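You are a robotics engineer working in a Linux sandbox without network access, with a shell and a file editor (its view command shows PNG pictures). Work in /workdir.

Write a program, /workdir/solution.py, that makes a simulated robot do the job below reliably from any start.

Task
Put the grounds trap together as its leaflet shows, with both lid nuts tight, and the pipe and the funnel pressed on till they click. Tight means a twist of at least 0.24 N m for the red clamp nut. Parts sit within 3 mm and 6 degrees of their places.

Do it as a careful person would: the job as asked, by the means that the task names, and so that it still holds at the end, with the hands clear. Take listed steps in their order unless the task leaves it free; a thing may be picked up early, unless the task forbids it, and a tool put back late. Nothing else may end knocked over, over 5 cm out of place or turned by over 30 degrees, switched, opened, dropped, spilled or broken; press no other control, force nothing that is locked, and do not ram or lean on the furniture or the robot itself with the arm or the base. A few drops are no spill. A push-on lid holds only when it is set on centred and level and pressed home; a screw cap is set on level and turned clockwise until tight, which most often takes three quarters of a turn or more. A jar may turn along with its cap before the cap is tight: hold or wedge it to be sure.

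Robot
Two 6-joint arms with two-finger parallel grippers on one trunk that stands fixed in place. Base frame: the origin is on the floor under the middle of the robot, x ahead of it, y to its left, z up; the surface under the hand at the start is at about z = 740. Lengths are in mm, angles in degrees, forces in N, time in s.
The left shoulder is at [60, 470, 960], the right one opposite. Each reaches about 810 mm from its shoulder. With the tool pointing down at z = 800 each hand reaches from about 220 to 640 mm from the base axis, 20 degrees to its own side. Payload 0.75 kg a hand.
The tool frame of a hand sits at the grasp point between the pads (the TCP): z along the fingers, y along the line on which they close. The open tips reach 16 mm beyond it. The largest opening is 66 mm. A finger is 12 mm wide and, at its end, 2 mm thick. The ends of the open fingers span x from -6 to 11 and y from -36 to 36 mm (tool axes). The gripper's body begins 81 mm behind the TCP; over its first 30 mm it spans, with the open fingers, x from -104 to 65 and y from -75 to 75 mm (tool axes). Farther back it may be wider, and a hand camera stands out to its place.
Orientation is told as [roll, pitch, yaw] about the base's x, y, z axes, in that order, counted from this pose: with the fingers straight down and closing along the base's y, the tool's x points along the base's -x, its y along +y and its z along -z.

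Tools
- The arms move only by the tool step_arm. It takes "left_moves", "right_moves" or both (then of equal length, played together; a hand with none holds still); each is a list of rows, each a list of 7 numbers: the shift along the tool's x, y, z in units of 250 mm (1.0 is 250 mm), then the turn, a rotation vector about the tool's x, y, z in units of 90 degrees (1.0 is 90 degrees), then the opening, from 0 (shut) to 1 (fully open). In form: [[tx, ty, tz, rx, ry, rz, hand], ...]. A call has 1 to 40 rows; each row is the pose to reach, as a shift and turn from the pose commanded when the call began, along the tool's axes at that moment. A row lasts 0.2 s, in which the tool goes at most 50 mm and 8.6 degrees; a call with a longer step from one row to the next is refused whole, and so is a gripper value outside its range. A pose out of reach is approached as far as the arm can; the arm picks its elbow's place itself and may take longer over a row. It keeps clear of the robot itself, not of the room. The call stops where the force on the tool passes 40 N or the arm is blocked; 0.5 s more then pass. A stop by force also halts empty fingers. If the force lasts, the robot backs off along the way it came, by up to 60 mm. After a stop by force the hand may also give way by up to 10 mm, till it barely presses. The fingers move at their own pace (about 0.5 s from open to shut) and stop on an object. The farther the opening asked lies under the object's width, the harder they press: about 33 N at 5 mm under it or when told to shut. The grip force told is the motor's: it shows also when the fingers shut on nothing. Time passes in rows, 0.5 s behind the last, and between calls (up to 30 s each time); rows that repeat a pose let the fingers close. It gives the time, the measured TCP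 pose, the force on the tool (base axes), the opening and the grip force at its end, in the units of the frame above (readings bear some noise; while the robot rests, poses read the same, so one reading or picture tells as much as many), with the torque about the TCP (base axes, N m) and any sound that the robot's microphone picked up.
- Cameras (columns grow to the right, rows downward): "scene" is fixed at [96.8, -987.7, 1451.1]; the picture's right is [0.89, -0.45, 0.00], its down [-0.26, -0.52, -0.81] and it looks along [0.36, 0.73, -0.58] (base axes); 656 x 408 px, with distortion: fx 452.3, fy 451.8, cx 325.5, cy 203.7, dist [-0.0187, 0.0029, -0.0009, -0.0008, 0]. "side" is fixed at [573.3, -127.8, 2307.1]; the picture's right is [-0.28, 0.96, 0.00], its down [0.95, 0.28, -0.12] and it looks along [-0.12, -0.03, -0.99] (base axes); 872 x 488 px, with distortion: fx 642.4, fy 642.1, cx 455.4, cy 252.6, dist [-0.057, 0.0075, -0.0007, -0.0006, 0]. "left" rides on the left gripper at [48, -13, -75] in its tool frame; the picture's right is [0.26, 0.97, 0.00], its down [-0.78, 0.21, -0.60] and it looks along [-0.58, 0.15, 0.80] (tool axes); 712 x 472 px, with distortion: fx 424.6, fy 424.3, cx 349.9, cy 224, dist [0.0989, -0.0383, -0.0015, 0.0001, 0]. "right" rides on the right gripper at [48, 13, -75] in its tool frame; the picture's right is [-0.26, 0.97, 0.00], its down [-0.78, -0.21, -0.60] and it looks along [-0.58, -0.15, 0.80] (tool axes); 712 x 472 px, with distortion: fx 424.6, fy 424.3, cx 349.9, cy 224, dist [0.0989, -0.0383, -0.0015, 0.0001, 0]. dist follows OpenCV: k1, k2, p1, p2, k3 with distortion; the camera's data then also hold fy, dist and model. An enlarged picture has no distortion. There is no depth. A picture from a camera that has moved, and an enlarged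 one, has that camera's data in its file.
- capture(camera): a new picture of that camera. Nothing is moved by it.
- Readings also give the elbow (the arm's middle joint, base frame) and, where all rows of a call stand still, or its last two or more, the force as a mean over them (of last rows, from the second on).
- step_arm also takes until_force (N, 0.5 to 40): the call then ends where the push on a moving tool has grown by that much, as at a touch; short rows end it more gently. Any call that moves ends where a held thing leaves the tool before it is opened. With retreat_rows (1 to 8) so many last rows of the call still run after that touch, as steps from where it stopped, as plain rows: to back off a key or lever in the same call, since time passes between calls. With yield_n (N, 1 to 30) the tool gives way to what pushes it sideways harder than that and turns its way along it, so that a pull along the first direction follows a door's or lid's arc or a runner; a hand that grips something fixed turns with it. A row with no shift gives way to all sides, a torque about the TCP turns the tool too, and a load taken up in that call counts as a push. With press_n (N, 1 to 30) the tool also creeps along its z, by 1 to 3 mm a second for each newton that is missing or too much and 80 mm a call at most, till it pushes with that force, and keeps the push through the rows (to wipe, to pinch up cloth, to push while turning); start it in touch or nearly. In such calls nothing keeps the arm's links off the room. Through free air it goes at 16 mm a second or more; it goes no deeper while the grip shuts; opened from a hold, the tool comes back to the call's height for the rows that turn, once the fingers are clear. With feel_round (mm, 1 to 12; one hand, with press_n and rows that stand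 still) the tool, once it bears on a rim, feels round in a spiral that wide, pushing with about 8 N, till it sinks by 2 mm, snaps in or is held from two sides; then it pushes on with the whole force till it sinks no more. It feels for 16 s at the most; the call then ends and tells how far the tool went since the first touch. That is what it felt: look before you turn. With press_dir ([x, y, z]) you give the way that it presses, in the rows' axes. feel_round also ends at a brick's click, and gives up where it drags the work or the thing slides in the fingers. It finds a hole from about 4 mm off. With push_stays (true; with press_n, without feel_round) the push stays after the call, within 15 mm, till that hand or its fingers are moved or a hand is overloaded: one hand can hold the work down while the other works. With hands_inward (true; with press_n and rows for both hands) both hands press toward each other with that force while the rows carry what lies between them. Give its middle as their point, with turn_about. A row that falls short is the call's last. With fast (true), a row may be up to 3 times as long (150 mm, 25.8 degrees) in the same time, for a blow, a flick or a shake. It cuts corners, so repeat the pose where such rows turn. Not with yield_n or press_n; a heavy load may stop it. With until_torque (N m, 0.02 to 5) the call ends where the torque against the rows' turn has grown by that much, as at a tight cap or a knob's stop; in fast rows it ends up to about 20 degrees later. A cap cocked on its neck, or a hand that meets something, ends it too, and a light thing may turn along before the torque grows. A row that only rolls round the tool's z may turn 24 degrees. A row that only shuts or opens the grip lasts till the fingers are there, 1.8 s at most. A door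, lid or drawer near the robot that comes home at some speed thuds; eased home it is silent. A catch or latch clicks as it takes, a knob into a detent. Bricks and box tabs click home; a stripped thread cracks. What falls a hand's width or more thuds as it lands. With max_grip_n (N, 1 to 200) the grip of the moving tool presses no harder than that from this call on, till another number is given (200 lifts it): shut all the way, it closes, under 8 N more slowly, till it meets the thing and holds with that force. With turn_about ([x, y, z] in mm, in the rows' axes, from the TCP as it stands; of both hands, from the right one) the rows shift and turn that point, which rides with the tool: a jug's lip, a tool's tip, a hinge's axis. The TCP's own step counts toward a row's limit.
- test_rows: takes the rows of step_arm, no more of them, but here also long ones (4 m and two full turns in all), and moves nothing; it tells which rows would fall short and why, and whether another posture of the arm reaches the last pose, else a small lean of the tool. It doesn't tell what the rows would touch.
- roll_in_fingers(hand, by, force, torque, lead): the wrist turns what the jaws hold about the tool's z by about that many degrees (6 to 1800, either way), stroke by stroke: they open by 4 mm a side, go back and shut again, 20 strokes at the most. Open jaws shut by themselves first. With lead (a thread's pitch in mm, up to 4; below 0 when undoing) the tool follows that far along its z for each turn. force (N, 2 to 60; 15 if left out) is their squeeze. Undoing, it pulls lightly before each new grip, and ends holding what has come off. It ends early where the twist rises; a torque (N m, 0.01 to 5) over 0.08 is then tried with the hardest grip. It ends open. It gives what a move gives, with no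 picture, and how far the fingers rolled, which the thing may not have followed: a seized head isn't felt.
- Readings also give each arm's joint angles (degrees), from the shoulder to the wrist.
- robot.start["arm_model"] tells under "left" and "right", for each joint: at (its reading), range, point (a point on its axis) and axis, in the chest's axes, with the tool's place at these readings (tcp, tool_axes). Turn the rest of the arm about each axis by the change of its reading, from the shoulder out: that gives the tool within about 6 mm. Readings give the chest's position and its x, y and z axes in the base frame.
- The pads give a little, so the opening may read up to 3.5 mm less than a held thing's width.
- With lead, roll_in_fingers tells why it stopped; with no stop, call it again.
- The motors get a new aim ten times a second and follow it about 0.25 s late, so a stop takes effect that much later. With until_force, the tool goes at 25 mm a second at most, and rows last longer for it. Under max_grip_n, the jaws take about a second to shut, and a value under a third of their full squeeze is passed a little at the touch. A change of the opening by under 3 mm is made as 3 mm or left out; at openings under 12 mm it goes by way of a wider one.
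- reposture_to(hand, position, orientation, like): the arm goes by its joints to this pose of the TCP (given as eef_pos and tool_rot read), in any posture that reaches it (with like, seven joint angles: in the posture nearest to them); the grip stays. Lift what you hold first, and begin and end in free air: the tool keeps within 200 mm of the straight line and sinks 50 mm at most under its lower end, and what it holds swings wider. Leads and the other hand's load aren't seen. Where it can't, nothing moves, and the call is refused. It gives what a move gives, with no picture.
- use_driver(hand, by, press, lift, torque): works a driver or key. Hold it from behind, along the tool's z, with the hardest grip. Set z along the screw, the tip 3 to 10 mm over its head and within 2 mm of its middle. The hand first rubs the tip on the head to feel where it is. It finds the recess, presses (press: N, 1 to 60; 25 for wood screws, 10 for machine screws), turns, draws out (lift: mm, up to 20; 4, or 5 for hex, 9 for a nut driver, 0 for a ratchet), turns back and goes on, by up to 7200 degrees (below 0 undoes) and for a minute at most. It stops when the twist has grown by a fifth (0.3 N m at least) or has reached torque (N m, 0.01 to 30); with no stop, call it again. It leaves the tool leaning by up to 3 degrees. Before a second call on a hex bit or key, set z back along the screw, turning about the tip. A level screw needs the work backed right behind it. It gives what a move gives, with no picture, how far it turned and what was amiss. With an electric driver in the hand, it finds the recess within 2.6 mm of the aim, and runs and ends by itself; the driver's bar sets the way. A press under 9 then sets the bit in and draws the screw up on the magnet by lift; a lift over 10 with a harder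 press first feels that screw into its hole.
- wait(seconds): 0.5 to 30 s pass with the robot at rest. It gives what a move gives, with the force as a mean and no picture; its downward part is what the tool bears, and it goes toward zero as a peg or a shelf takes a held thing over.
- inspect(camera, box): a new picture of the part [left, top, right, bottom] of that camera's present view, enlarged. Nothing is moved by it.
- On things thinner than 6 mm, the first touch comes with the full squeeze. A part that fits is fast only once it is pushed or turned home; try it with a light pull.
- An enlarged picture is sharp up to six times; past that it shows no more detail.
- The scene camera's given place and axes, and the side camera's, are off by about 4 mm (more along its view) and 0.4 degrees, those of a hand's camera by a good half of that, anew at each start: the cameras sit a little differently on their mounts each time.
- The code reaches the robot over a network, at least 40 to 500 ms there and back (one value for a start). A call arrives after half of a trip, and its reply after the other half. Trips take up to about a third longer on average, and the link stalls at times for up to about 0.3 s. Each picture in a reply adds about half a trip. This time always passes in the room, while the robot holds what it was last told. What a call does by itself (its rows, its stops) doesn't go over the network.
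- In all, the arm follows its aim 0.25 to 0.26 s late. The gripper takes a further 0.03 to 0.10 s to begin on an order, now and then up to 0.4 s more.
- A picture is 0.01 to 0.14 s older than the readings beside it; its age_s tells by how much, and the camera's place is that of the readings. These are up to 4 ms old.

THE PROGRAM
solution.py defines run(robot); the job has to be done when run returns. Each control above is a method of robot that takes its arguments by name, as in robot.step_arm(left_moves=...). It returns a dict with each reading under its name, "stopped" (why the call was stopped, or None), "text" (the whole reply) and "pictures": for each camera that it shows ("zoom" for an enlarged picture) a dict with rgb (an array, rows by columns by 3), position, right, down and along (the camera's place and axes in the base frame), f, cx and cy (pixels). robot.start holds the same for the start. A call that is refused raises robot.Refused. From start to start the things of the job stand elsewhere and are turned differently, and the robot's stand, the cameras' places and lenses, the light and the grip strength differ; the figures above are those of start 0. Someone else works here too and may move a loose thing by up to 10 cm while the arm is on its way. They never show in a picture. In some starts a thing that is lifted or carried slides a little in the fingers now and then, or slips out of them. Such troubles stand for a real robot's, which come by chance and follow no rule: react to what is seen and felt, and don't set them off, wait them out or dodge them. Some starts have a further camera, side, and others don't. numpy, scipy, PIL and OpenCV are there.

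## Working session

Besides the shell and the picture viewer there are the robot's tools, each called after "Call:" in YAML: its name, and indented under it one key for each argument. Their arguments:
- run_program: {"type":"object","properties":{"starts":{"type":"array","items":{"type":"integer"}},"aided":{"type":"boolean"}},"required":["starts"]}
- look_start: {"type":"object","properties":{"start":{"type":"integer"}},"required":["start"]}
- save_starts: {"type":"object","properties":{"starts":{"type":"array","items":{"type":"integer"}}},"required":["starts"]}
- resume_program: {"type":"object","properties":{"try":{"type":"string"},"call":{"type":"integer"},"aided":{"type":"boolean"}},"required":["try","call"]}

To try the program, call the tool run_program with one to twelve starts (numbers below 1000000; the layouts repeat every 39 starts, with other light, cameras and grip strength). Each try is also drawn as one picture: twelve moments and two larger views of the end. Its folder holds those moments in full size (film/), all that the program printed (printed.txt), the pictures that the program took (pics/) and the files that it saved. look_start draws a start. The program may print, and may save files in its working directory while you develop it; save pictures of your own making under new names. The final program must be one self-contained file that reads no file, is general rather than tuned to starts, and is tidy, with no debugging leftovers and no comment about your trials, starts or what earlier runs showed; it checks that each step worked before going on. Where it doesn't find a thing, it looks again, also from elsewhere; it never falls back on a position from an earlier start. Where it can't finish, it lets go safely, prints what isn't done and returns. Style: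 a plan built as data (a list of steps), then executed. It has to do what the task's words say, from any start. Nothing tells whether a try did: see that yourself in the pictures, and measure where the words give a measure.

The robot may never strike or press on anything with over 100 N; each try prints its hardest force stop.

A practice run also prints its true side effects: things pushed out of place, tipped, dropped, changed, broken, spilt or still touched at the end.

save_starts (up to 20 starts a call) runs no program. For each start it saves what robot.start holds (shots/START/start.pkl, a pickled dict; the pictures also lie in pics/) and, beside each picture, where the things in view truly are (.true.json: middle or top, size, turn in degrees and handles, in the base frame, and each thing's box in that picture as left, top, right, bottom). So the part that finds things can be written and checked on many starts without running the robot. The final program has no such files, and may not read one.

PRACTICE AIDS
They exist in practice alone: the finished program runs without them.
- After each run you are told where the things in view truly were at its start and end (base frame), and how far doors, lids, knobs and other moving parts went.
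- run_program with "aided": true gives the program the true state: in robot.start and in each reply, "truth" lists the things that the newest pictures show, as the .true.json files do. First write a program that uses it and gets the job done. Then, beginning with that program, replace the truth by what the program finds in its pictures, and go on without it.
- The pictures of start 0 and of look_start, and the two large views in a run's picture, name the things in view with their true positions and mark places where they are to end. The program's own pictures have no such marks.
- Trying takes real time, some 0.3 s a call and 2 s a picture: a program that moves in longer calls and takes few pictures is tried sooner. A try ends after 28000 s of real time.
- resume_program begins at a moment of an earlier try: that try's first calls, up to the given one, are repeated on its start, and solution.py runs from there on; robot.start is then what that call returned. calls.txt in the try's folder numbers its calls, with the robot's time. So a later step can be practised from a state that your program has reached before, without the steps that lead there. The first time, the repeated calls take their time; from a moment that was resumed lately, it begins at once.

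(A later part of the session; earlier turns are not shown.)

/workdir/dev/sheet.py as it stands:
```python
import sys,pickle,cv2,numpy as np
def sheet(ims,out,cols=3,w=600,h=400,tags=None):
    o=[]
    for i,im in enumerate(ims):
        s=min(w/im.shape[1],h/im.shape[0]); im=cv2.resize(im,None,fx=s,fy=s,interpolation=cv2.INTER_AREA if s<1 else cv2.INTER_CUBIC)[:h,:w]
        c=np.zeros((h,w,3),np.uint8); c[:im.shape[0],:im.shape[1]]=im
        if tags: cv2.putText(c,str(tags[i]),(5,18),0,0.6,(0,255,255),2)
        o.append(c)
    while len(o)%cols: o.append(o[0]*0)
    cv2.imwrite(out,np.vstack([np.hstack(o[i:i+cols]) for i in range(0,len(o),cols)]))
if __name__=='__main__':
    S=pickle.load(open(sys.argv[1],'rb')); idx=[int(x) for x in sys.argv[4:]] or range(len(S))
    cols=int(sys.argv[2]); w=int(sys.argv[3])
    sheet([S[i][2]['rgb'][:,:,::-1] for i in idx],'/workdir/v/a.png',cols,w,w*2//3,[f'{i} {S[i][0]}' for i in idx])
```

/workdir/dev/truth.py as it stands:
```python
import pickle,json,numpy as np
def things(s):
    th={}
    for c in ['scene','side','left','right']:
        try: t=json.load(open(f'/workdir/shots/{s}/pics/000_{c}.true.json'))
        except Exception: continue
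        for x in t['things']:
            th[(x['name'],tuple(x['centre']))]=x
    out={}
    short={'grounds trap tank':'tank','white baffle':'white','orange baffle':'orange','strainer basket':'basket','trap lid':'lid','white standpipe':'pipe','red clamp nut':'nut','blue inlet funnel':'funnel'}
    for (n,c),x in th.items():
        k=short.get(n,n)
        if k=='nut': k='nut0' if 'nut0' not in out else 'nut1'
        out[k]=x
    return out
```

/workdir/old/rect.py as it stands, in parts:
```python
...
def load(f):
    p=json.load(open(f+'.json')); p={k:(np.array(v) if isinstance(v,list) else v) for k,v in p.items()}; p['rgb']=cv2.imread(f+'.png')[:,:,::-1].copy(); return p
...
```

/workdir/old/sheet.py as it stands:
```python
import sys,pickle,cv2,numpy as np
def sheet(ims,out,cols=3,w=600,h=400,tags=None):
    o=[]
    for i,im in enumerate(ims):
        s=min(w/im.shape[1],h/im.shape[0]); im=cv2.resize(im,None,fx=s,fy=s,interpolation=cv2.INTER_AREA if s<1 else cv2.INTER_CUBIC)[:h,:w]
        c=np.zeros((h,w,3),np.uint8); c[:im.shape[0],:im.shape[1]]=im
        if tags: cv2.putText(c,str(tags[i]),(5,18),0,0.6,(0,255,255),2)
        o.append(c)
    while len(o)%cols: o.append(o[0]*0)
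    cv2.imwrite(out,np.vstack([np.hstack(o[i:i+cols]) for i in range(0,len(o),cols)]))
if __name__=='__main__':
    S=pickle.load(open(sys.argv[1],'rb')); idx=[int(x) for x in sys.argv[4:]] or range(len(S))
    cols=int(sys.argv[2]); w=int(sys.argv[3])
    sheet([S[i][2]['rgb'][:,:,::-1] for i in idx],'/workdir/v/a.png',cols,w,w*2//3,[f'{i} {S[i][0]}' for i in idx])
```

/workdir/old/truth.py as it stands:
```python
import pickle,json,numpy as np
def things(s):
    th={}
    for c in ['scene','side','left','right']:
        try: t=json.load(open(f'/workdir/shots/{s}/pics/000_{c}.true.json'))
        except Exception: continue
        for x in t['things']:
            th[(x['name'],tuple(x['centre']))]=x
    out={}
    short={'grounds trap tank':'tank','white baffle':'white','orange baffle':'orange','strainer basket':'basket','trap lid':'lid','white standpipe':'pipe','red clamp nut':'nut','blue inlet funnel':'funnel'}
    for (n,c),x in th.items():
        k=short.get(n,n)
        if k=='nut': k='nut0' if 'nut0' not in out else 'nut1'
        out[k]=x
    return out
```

```bash
cd /workdir/dev; python3 -c "
from lib import *
np.set_printoptions(linewidth=200,formatter={'float':lambda x:'%5.2f'%x})
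L=pickle.load(open('../runs/010_start0/log.pkl','rb'))['log']
for q0,q,m,lag,play,h,r,F in L[17:51]: print(h,r,'want',q-q0,'got',m-q0,'lag',lag[:3],lag[4:5].round(2),'play',play[:3],play[4:5])
"
```

```text
2 1 want [14.66 22.50 -36.20 -0.08 13.90 14.69] got [14.66 23.30 -36.62 -0.59 13.88 14.60] lag [ 0.16  0.61 -0.08] [ 0.15] play [ 0.23  1.21  0.40] [ 0.07]
2 1 want [ 1.14 -3.92  7.33  0.51 -3.77  1.22] got [ 1.09 -2.98  7.01  0.49 -3.62  1.18] lag [ 0.16  0.89 -0.23] [ 0.14] play [ 0.23  1.01  0.30] [ 0.07]
2 1 want [ 0.05 -0.94  0.33  0.02 -0.15  0.04] got [ 0.17 -1.04  0.63 -0.28 -0.20  0.12] lag [ 0.14  1.22 -0.34] [ 0.19] play [ 0.25  1.24  0.38] [ 0.11]
2 1 want [-0.12  0.11 -0.30  0.30  0.05 -0.08] got [-0.13 -0.02 -0.38  0.11  0.03 -0.11] lag [ 0.14  1.18 -0.24] [ 0.18] play [ 0.25  1.22  0.31] [ 0.10]
2 1 want [ 0.01  0.13  0.08  0.19  0.02  0.03] got [ 0.13  0.20  0.29  0.06  0.11  0.11] lag [ 0.14  1.14 -0.27] [ 0.18] play [ 0.24  1.25  0.29] [ 0.10]
2 1 want [ 0.06 -1.56  2.71  0.13 -1.52  0.10] got [ 0.21 -1.33  2.27 -0.01 -1.21  0.20] lag [ 0.14  1.16 -0.27] [ 0.18] play [ 0.24  1.23  0.29] [ 0.10]
2 1 want [-0.15 -0.23  0.44  0.14 -0.31 -0.11] got [-0.19 -0.28  0.60 -0.08 -0.53 -0.10] lag [ 0.14  1.24 -0.42] [ 0.29] play [ 0.24  1.29  0.40] [ 0.18]
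2 1 want [ 0.04  0.06 -0.16  0.22  0.22 -0.01] got [ 0.02 -0.01 -0.32  0.52  0.59 -0.02] lag [ 0.12  1.22 -0.36] [ 0.21] play [ 0.23  1.27  0.35] [ 0.12]
2 1 want [ 0.02  0.07  0.16 -0.30 -0.37  0.01] got [ 0.06  0.02  0.32 -0.65 -0.38  0.01] lag [ 0.12  1.22 -0.42] [ 0.34] play [ 0.23  1.27  0.32] [ 0.03]
2 1 want [ 0.14  1.86 -3.14  0.35  1.17  0.18] got [ 0.18  1.96 -3.39  0.53  1.45  0.20] lag [ 0.12  1.22 -0.36] [ 0.34] play [ 0.23  1.27  0.28] [ 0.02]
2 1 want [-0.04 -0.09  0.26 -0.18 -0.27 -0.02] got [ 0.04 -0.04 -0.01 -0.37 -0.26  0.01] lag [ 0.14  1.26 -0.45] [ 0.43] play [ 0.22  1.25  0.21] [ 0.00]
2 1 want [-0.08 -0.05  0.26  0.19 -0.01 -0.03] got [-0.05 -0.02  0.17  0.26 -0.09 -0.01] lag [ 0.14  1.26 -0.55] [ 0.44] play [ 0.22  1.25  0.28] [ 0.00]
2 1 want [-0.03 -0.02  0.09 -0.06  0.08 -0.01] got [-0.02 -0.00  0.03 -0.06  0.13 -0.01] lag [ 0.14  1.26 -0.58] [ 0.44] play [ 0.22  1.25  0.30] [ 0.00]
2 1 want [-1.00  0.49 -1.25 -0.00  0.74 -0.99] got [-0.91  0.15 -0.85 -0.01  0.57 -0.91] lag [ 0.14  1.26 -0.58] [ 0.44] play [ 0.22  1.25  0.30] [ 0.00]
2 1 want [-0.09  0.34 -0.40  0.01  0.17 -0.09] got [-0.18  0.62 -0.45  0.02  0.02 -0.19] lag [ 0.17  1.14 -0.44] [ 0.38] play [ 0.25  1.33  0.40] [ 0.04]
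2 1 want [ 0.09 -0.28  0.05 -0.01  0.15  0.10] got [ 0.01 -0.49  0.37  0.03 -0.02  0.01] lag [ 0.17  1.23 -0.45] [ 0.33] play [ 0.25  1.26  0.39] [ 0.08]
2 1 want [ 0.07  0.20 -0.32 -0.04  0.16  0.10] got [ 0.12 -0.01 -0.18 -0.25  0.23  0.10] lag [ 0.17  1.16 -0.45] [ 0.27] play [ 0.25  1.21  0.39] [ 0.12]
1 1 want [-17.97 -46.13 63.17  0.22 -16.93 -17.91] got [-17.93 -47.17 63.51  0.50 -17.39 -17.89] lag [ 0.17  1.09 -0.40] [ 0.29] play [ 0.25  1.27  0.42] [ 0.11]
1 1 want [-0.55  2.13 -0.56 -0.29 -0.40 -0.53] got [-0.49  1.60 -0.10 -0.27 -0.31 -0.37] lag [ 0.18  0.72 -0.29] [ 0.13] play [ 0.25  1.00  0.34] [ 0.00]
1 1 want [-0.06  0.52 -0.46 -0.02 -0.08 -0.16] got [-0.08  0.37 -0.22  0.17 -0.22 -0.05] lag [ 0.20  0.54 -0.12] [ 0.16] play [ 0.27  1.13  0.46] [ 0.02]
1 1 want [ 0.02  0.15 -0.25 -0.19  0.14 -0.11] got [ 0.02  0.15 -0.21 -0.05  0.00 -0.29] lag [ 0.20  0.49 -0.04] [ 0.16] play [ 0.27  1.17  0.52] [ 0.02]
1 1 want [ 0.01  0.01 -0.04 -0.14  0.14  0.18] got [ 0.06 -0.01 -0.01 -0.25 -0.01  0.61] lag [ 0.20  0.48 -0.03] [ 0.11] play [ 0.27  1.18  0.53] [ 0.05]
1 1 want [ 0.13 -1.18  0.93  0.11  0.39 -0.25] got [ 0.04 -1.70  1.25  0.42  0.03 -0.62] lag [ 0.20  0.48 -0.03] [ 0.06] play [ 0.27  1.18  0.53] [ 0.09]
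1 1 want [ 0.08  0.52 -0.33 -0.31  0.36  0.37] got [ 0.11  0.29 -0.04 -0.33  0.27  0.30] lag [ 0.17  0.30  0.09] [-0.07] play [ 0.29  1.05  0.44] [ 0.18]
1 1 want [-0.03  0.23 -0.28  0.02  0.09  0.07] got [ 0.00  0.12 -0.07 -0.07  0.04  0.41] lag [ 0.17  0.22  0.19] [-0.10] play [ 0.29  1.10  0.51] [ 0.20]
1 1 want [-0.04  0.11 -0.21  0.08  0.05 -0.34] got [-0.02  0.44 -0.46  0.18  0.08 -0.09] lag [ 0.17  0.18  0.26] [-0.10] play [ 0.29  1.13  0.57] [ 0.20]
1 1 want [ 0.47 -1.35  1.45 -0.09 -0.21  0.24] got [ 0.71 -1.44  1.26 -0.07 -0.08  0.51] lag [ 0.17  0.29  0.17] [-0.10] play [ 0.29  1.05  0.50] [ 0.20]
1 1 want [-0.23  0.09  0.20 -0.03 -0.14 -0.27] got [-0.11 -0.00  0.21 -0.00 -0.14 -0.10] lag [ 0.26  0.26  0.10] [-0.05] play [ 0.23  1.03  0.55] [ 0.24]
1 1 want [-0.12  0.09 -0.02 -0.02  0.00 -0.17] got [-0.11  0.00 -0.03 -0.02 -0.21 -0.10] lag [ 0.30  0.26  0.11] [-0.05] play [ 0.26  1.03  0.55] [ 0.24]
1 1 want [-0.01  0.09  0.02  0.00  0.21 -0.07] got [ 0.01 -0.00  0.02 -0.09  0.14  0.01] lag [ 0.30  0.26  0.11] [-0.05] play [ 0.26  1.03  0.55] [ 0.24]
1 1 want [-0.19  0.64 -0.95  0.09  0.48 -0.24] got [-0.43  0.58 -0.82  0.18  0.32 -0.43] lag [ 0.30  0.26  0.11] [-0.08] play [ 0.26  1.03  0.55] [ 0.25]
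1 1 want [ 0.24  0.06 -0.13 -0.09  0.16  0.18] got [ 0.11  0.02 -0.20 -0.06  0.36  0.21] lag [ 0.22  0.24  0.16] [-0.13] play [ 0.20  1.04  0.58] [ 0.29]
1 1 want [ 0.13  0.04  0.07 -0.02 -0.19 -0.03] got [ 0.27  0.00  0.03 -0.02 -0.19 -0.01] lag [ 0.17  0.24  0.13] [-0.06] play [ 0.24  1.04  0.57] [ 0.25]
1 1 want [-0.14  0.03  0.04 -0.00 -0.01 -0.02] got [-0.03  0.01  0.01 -0.02 -0.01  0.09] lag [ 0.22  0.24  0.13] [-0.06] play [ 0.20  1.04  0.57] [ 0.25]
```

```bash
cd /workdir && ls && ls src dev && wc -l src/*.py
```

```text
dev
old
pics
runs
shots
solution.py
src
start0
v
dev:
lib.py
mk.sh
sheet.py
t_cal.py
truth.py

src:
a_geom.py
b_shape.py
c_parts.py
d_vision.py
e_belief.py
f_kin.py
g_arm.py
   90 src/a_geom.py
  103 src/b_shape.py
  137 src/c_parts.py
  204 src/d_vision.py
  219 src/e_belief.py
   71 src/f_kin.py
  114 src/g_arm.py
  938 total
```

```bash
cd /workdir && cat src/a_geom.py src/b_shape.py src/c_parts.py
```

```text
import itertools
from functools import partial

import cv2
import numpy as np
from scipy.linalg import block_diag
from scipy.spatial.transform import Rotation

# ----------------------------------------------------------------------------------------------
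# Poses: 4 x 4 matrices, lengths in mm, angles in degrees
# ----------------------------------------------------------------------------------------------

X, Y, Z = np.eye(3)
DOWN = np.diag([-1.0, 1.0, -1.0])


def norm(v):
    return float(np.linalg.norm(v))


def unit(v):
    return v / np.maximum(np.linalg.norm(v, axis=-1, keepdims=True), 1e-12)


def wrap(angle, period=360.0):
    return (angle + period / 2) % period - period / 2


def rot(vector):
    """Rotation matrix of a rotation vector in degrees."""
    return cv2.Rodrigues(np.radians(np.asarray(vector, float)))[0]


def rotvec(matrix):
    return Rotation.from_matrix(matrix[:3, :3]).as_rotvec(degrees=True)


def pose(position=(0, 0, 0), rotation=None):
    T = np.eye(4)
    T[:3, 3] = position
    if rotation is not None:
        T[:3, :3] = rotation
    return T


def flat(x, y, z, yaw):
    return pose((x, y, z), rot(Z * yaw))


def yaw_of(T):
    return float(np.degrees(np.arctan2(T[1, 0], T[0, 0])))


def tilt_of(T):
    return float(np.degrees(np.arccos(np.clip(T[2, 2], -1, 1))))


def inv(T):
    return pose(-T[:3, :3].T @ T[:3, 3], T[:3, :3].T)


def apply(T, points):
    return np.asarray(points, float) @ T[:3, :3].T + T[:3, 3]


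def shifted(T, shift):
    return pose(T[:3, 3] + shift, T[:3, :3])


def turned(T, vector, pivot=None):
    """T turned by a rotation vector (base axes) about a point, by default its own origin."""
    pivot = T[:3, 3] if pivot is None else np.asarray(pivot, float)
    R = rot(vector)
    return pose(pivot + R @ (T[:3, 3] - pivot), R @ T[:3, :3])


def gap(A, B):
    """Shift and rotation vector (base axes) that take pose A to pose B."""
    return B[:3, 3] - A[:3, 3], rotvec(B[:3, :3] @ A[:3, :3].T)


def between(A, B, share):
    shift, turn = gap(A, B)
    return shifted(turned(A, turn * share), shift * share)


def swing(a, b):
    """Shortest rotation vector that takes direction a to direction b."""
    axis = np.cross(a, b)
    return unit(axis) * np.degrees(np.arctan2(norm(axis), np.dot(a, b)))


# ----------------------------------------------------------------------------------------------
# Shapes: the edges that a part shows and the solids that hide them
# ----------------------------------------------------------------------------------------------

class Shape:
    """Edges and solids of a part in its own frame; round features stand along its z.

    An edge may have an inward direction: crossing it that way, the picture should change by tone
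    (lighter, redder, yellower).
    """

    def __init__(self, tone=(0, 0, 0)):
        self.tone = np.array(tone, float)
        self.marks = np.zeros((0, 10))
        self.boxes, self.cones, self.outlines = [], [], []

    @staticmethod
    def _line(a, b, count, inward):
        shares = (np.arange(count)[:, None] + 1.0) / (count + 1)
        rest = np.r_[unit(b - a), inward, norm(b - a) / count]
        return np.c_[a + shares * (b - a), np.tile(rest, (count, 1))]

    def line(self, a, b, count, inward=(0, 0, 0)):
        self.marks = np.vstack([self.marks, self._line(np.array(a, float), np.array(b, float), count, inward)])

    def path(self, corners, counts, side=0):
        """Edges from corner to corner; inward is toward (side 1) or away from (-1) their middle."""
        corners = np.array(corners, float)
        middle = (corners.min(0) + corners.max(0)) / 2
        for a, b, count in zip(corners, corners[1:], counts):
            self.line(a, b, count, side * unit(middle - (a + b) / 2))

    def rectangle(self, x0, x1, y0, y1, z, nx, ny, side=0):
        self.path([(x0, y0, z), (x1, y0, z), (x1, y1, z), (x0, y1, z), (x0, y0, z)], [nx, ny, nx, ny], side)

    def ring(self, x, y, z, radius, count, side=0):
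        angles = np.arange(count) * 2 * np.pi / count
        out = np.stack([np.cos(angles), np.sin(angles), 0 * angles], 1)
        lengths = np.full(count, 2 * np.pi * radius / count)
        self.marks = np.vstack([self.marks, np.c_[(x, y, z) + radius * out, np.cross(Z, out), -side * out, lengths]])

    def box(self, xs, ys, zs):
        self.boxes.append(np.sort([xs, ys, zs], axis=1).T)

    def cone(self, x, y, z0, r0, z1, r1, count=0, side=0):
        """A surface of revolution; with a count, its outline is an edge too."""
        self.cones.append((x, y, z0, r0, z1, r1))
        if count:
            self.outlines.append((x, y, z0, r0, z1, r1, count, side))

    def edges(self, eye):
        """Rows of point, tangent, inward direction and length for all edges as seen from eye."""
        marks = [self.marks]
        for x, y, z0, r0, z1, r1, count, side in self.outlines:
            reach = np.hypot(eye[0] - x, eye[1] - y)
            radius = r0 + (r1 - r0) * (eye[2] - z0) / (z1 - z0)
            for way in (-1, 1) if abs(radius) < reach else ():
                angle = np.arctan2(eye[1] - y, eye[0] - x) + way * np.arccos(radius / reach)
                out = np.array([np.cos(angle), np.sin(angle), 0])
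                marks.append(self._line((x, y, z0) + r0 * out, (x, y, z1) + r1 * out, count, -side * out))
        return np.vstack(marks)

    def bounds(self):
        """Lowest and highest corner of the box around the solids."""
        cones = [[(x - r, y - r, z0), (x + r, y + r, z1)] for x, y, z0, r0, z1, r1 in self.cones for r in (r0, r1)]
        corners = np.reshape(self.boxes + cones, (-1, 3))
        return corners.min(0), corners.max(0)

    def may_hide(self, T, points, eye):
        """Whether the shape, at pose T, comes near any line from the points to eye."""
        low, high = self.bounds()
        middle = apply(T, (low + high) / 2) - eye
        rays = unit(points - eye)
        return bool((np.linalg.norm(middle - rays * (rays @ middle)[:, None], axis=1) < norm(high - low) / 2).any())

    def hides(self, points, eye, grow=-0.2):
        """Whether the solids, grown by so much, lie between each point and eye."""
        hidden = np.zeros(len(points), bool)
        span = np.linalg.norm(eye - points, axis=1)
        rays = (eye - points) / span[:, None]
        with np.errstate(divide='ignore', invalid='ignore'):
            for low, high in self.boxes:
                a, b = (low - grow - points) / rays, (high + grow - points) / rays
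                enter, leave = np.minimum(a, b).max(1), np.maximum(a, b).min(1)
                hidden |= (enter < leave) & (leave > 0) & (enter < span)
            for x, y, z0, r0, z1, r1 in self.cones:
                p = points - (x, y, z0)
                if z0 == z1:
                    t = -p[:, 2] / rays[:, 2]
                    radius = np.linalg.norm(p[:, :2] + t[:, None] * rays[:, :2], axis=1)
                    hidden |= (t > 0.6) & (t < span) & (radius > r0 - grow) & (radius < r1 + grow)
                    continue
                slope = (r1 - r0) / (z1 - z0)
                r, dr = r0 + grow + slope * p[:, 2], slope * rays[:, 2]
                a = (rays[:, :2] ** 2).sum(1) - dr * dr
                b = (p[:, :2] * rays[:, :2]).sum(1) - r * dr
                root = np.sqrt(b * b - a * ((p[:, :2] ** 2).sum(1) - r * r))
                for t in ((-b - root) / a, (-b + root) / a):
                    height = p[:, 2] + t * rays[:, 2]
                    hidden |= (t > 0.6) & (t < span) & (height > -grow) & (height < z1 - z0 + grow)
        return hidden


# ----------------------------------------------------------------------------------------------
# The kit: each part's origin is the middle of its underside; the tank's x points to its outlet
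# ----------------------------------------------------------------------------------------------

TABLE = 740.0
RIM, STUD_X, STUD_TOP, LID_TOP = 128.0, 156.0, 145.5, 132.0
SPIGOT_X, SPIGOT_TOP, INLET_X, INLET_TOP = 99.5, 60.5, -85.0, 22.0
SLOT_X, RAIL_TOP, LEDGE = {'white baffle': -15.0, 'orange baffle': 50.0}, 120.0, 37.0
RACK_FLOOR, RACK_PITCH = 12.0, 56.0


def tank_shape():
    shape = Shape((1, 0, 0))
    length, width, inner_length, inner_width = 140, 85, 137.5, 82.5
    shape.rectangle(-length, length, -width, width, RIM, 36, 22, 1)
    shape.rectangle(-inner_length, inner_length, -inner_width, inner_width, RIM, 36, 22, -1)
    shape.rectangle(-length, length, -width, width, 1, 20, 12)
    shape.rectangle(-inner_length, inner_length, -inner_width, inner_width, 4, 14, 8)
    shape.path([(x, -width, z) for x, z in ((-62, 49), (62, 49), (62, 96), (-62, 96), (-62, 49))], [12, 6, 12, 6], -1)
    shape.box((-length, length), (-width, width), (0, 4))
    for a in (-1, 1):
        shape.box((a * inner_length, a * length), (-width, width), (0, RIM))
        shape.box((-length, length), (a * inner_width, a * width), (0, RIM))
        shape.box((a * length, a * 171), (-15.4, 15.4), (118, RIM))
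        for z in (RIM, 118):
            lug = [(a * x, y, z) for x, y in ((length, -15.4), (171, -15.4), (171, 15.4), (length, 15.4))]
            shape.path(lug, [6, 6, 6], int(z == RIM))
        shape.cone(a * STUD_X, 0, RIM, 3.8, STUD_TOP - 1, 3.8, 4)
        shape.ring(a * STUD_X, 0, STUD_TOP, 3.1, 10, 1)
        for b in (-1, 1):
            shape.line((a * length, b * width, 0), (a * length, b * width, RIM), 12)
            for slot in SLOT_X.values():
                near, far, y = slot + b * 2.76, slot + b * 6.9, a * 74.6
                shape.box((near, far), (y, a * inner_width), (0, RAIL_TOP))
                top = [(near, a * inner_width), (near, y), (far, y), (far, a * inner_width)]
                shape.path([(*corner, RAIL_TOP) for corner in top], [3, 2, 3], 1)
                for x in (near, far):
                    shape.line((x, y, 5), (x, y, RAIL_TOP), 10)
        shape.box((-inner_length, -24.3), (a * 70.3, a * inner_width), (LEDGE - 3, LEDGE))
        ledge = [(-inner_length, 70.3), (-24.3, 70.3), (-24.3, inner_width), (-inner_length, inner_width)]
        shape.path([(x, a * y, LEDGE) for x, y in ledge], [12, 2, 8])
    shape.ring(SPIGOT_X, 0, SPIGOT_TOP, 14.2, 16, 1)
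    shape.ring(SPIGOT_X, 0, SPIGOT_TOP, 11.8, 14, -1)
    shape.cone(SPIGOT_X, 0, 37, 15, SPIGOT_TOP - 1, 14.6, 4)
    shape.box((78, inner_length), (-21, 21), (0, 36))
    shape.box((length, 172), (-15, 15), (6, 36))
    return shape


def lid_shape():
    shape = Shape((-1, 0, 0))
    shape.box((-141, 141), (-86, 86), (0, 4))
    shape.box((-171, 171), (-18.5, 18.5), (0, 4))
    for a in (-1, 1):
        for z in (0.3, 3.7):
            shape.line((-139, a * 86, z), (139, a * 86, z), 30, -a * Y)
            shape.line((a * 171, -17, z), (a * 171, 17, z), 5, -a * X)
            for b in (-1, 1):
                shape.line((a * 141, b * 20, z), (a * 141, b * 84, z), 9, -a * X)
                shape.line((a * 143, b * 18.5, z), (a * 169, b * 18.5, z), 5, -b * Y)
        shape.ring(a * STUD_X, 0, 4, 4.8, 10)
        shape.box((a * 25, a * 35.5), (-6, 6), (0, 36))
        for x, y in itertools.product((25, 35.5), (-6, 6)):
            shape.line((a * x, y, 4), (a * x, y, 24), 3)
    shape.box((-36, 36), (-6, 6), (24, 36))
    shape.rectangle(-35.5, 35.5, -5.9, 5.9, 35.6, 12, 3)
    shape.rectangle(-25, 25, -5.9, 5.9, 24, 8, 1)
    shape.ring(INLET_X, 0, INLET_TOP, 11.6, 16)
    shape.ring(INLET_X, 0, INLET_TOP, 8.7, 14, 1)
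    shape.cone(INLET_X, 0, 4, 12.9, 17, 12.9, 3)
    shape.cone(INLET_X, 0, 17, 12.9, INLET_TOP, 11.6, 2)
    shape.rectangle(-120, -50, -65, -39, 4, 12, 6, -1)
    shape.rectangle(62.6, 126.6, -59, -45, 4, 12, 4, -1)
    return shape


def basket_shape():
    shape = Shape((0, -1, 0))
    shape.rectangle(-52, 52, -77, 77, 80, 14, 20, 1)
    shape.rectangle(-49, 49, -74, 74, 80, 14, 20)
    shape.rectangle(-52, 52, -77, 77, 0, 10, 14, 1)
    shape.box((-52, 52), (-77, 77), (0, 3))
    shape.box((-52, 52), (-6.1, 6.1), (63.4, 79))
    for a in (-1, 1):
        shape.box((a * 49, a * 52), (-77, 77), (0, 80))
        shape.box((-52, 52), (a * 74, a * 77), (0, 80))
        for b, z in ((-1, 63.4), (1, 79)):
            shape.line((a * 52, b * 77, 0), (a * 52, b * 77, 80), 8)
            shape.line((-49, a * 6.1, z), (49, a * 6.1, z), 12)
    return shape


def baffle_shape(tone, slotted):
    shape = Shape(tone)
    shape.box((-2, 2), (-81, 81), (0, 101.5))
    shape.box((-5.3, 5.3), (-30, 30), (101.5, 118.5))
    for a in (-1, 1):
        plate = [(-30, 101.5), (-81, 101.5), (-81, 0), (81, 0), (81, 101.5), (30, 101.5)]
        shape.path([(2 * a, y, z) for y, z in plate], [8, 16, 22, 16, 8], 1)
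        shape.path([(5.2 * a, y, z) for y, z in ((-30, 102), (-30, 118.5), (30, 118.5), (30, 102))], [4, 9, 4], 1)
        shape.line((-5, a * 30, 118.5), (5, a * 30, 118.5), 2)
        for middle, side in itertools.product(11.75 * np.arange(-5, 6), (-3.7, 3.7)) if slotted else ():
            shape.line((2 * a, middle + side, 22), (2 * a, middle + side, 85), 2)
    return shape


def pipe_shape():
    shape = Shape((1, 0, 0))
    for z in (0, 70):
        shape.ring(0, 0, z, 19.3, 28)
        shape.ring(0, 0, z, 16.7, 22, -1)
        shape.cone(0, 0, z, 16.7, z, 19.3)
    shape.cone(0, 0, 0, 19.5, 70, 19.5, 16)
    return shape


def funnel_shape():
    shape = Shape((0, -0.5, -1))
    shape.ring(0, 0, 50, 27.9, 32, 1)
    shape.ring(0, 0, 50, 25.3, 28)
    shape.ring(0, 0, 0, 16.6, 20, 1)
    shape.cone(0, 0, 0, 16.6, 20, 16.6, 5, 1)
    shape.cone(0, 0, 20, 16.6, 45, 27.9, 6, 1)
    shape.cone(0, 0, 45, 27.9, 50, 27.9, 2, 1)
    return shape


def nut_shape():
    shape = Shape((0, 1, 0))
    shape.ring(0, 0, 15.7, 16.2, 30, 1)
    shape.ring(0, 0, 0.3, 16.2, 30, 1)
    shape.ring(0, 0, 16, 4.1, 16)
    shape.cone(0, 0, 0, 16.5, 16, 16.5, 4, 1)
    shape.cone(0, 0, 16, 4.1, 16, 16.5)
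    return shape
```

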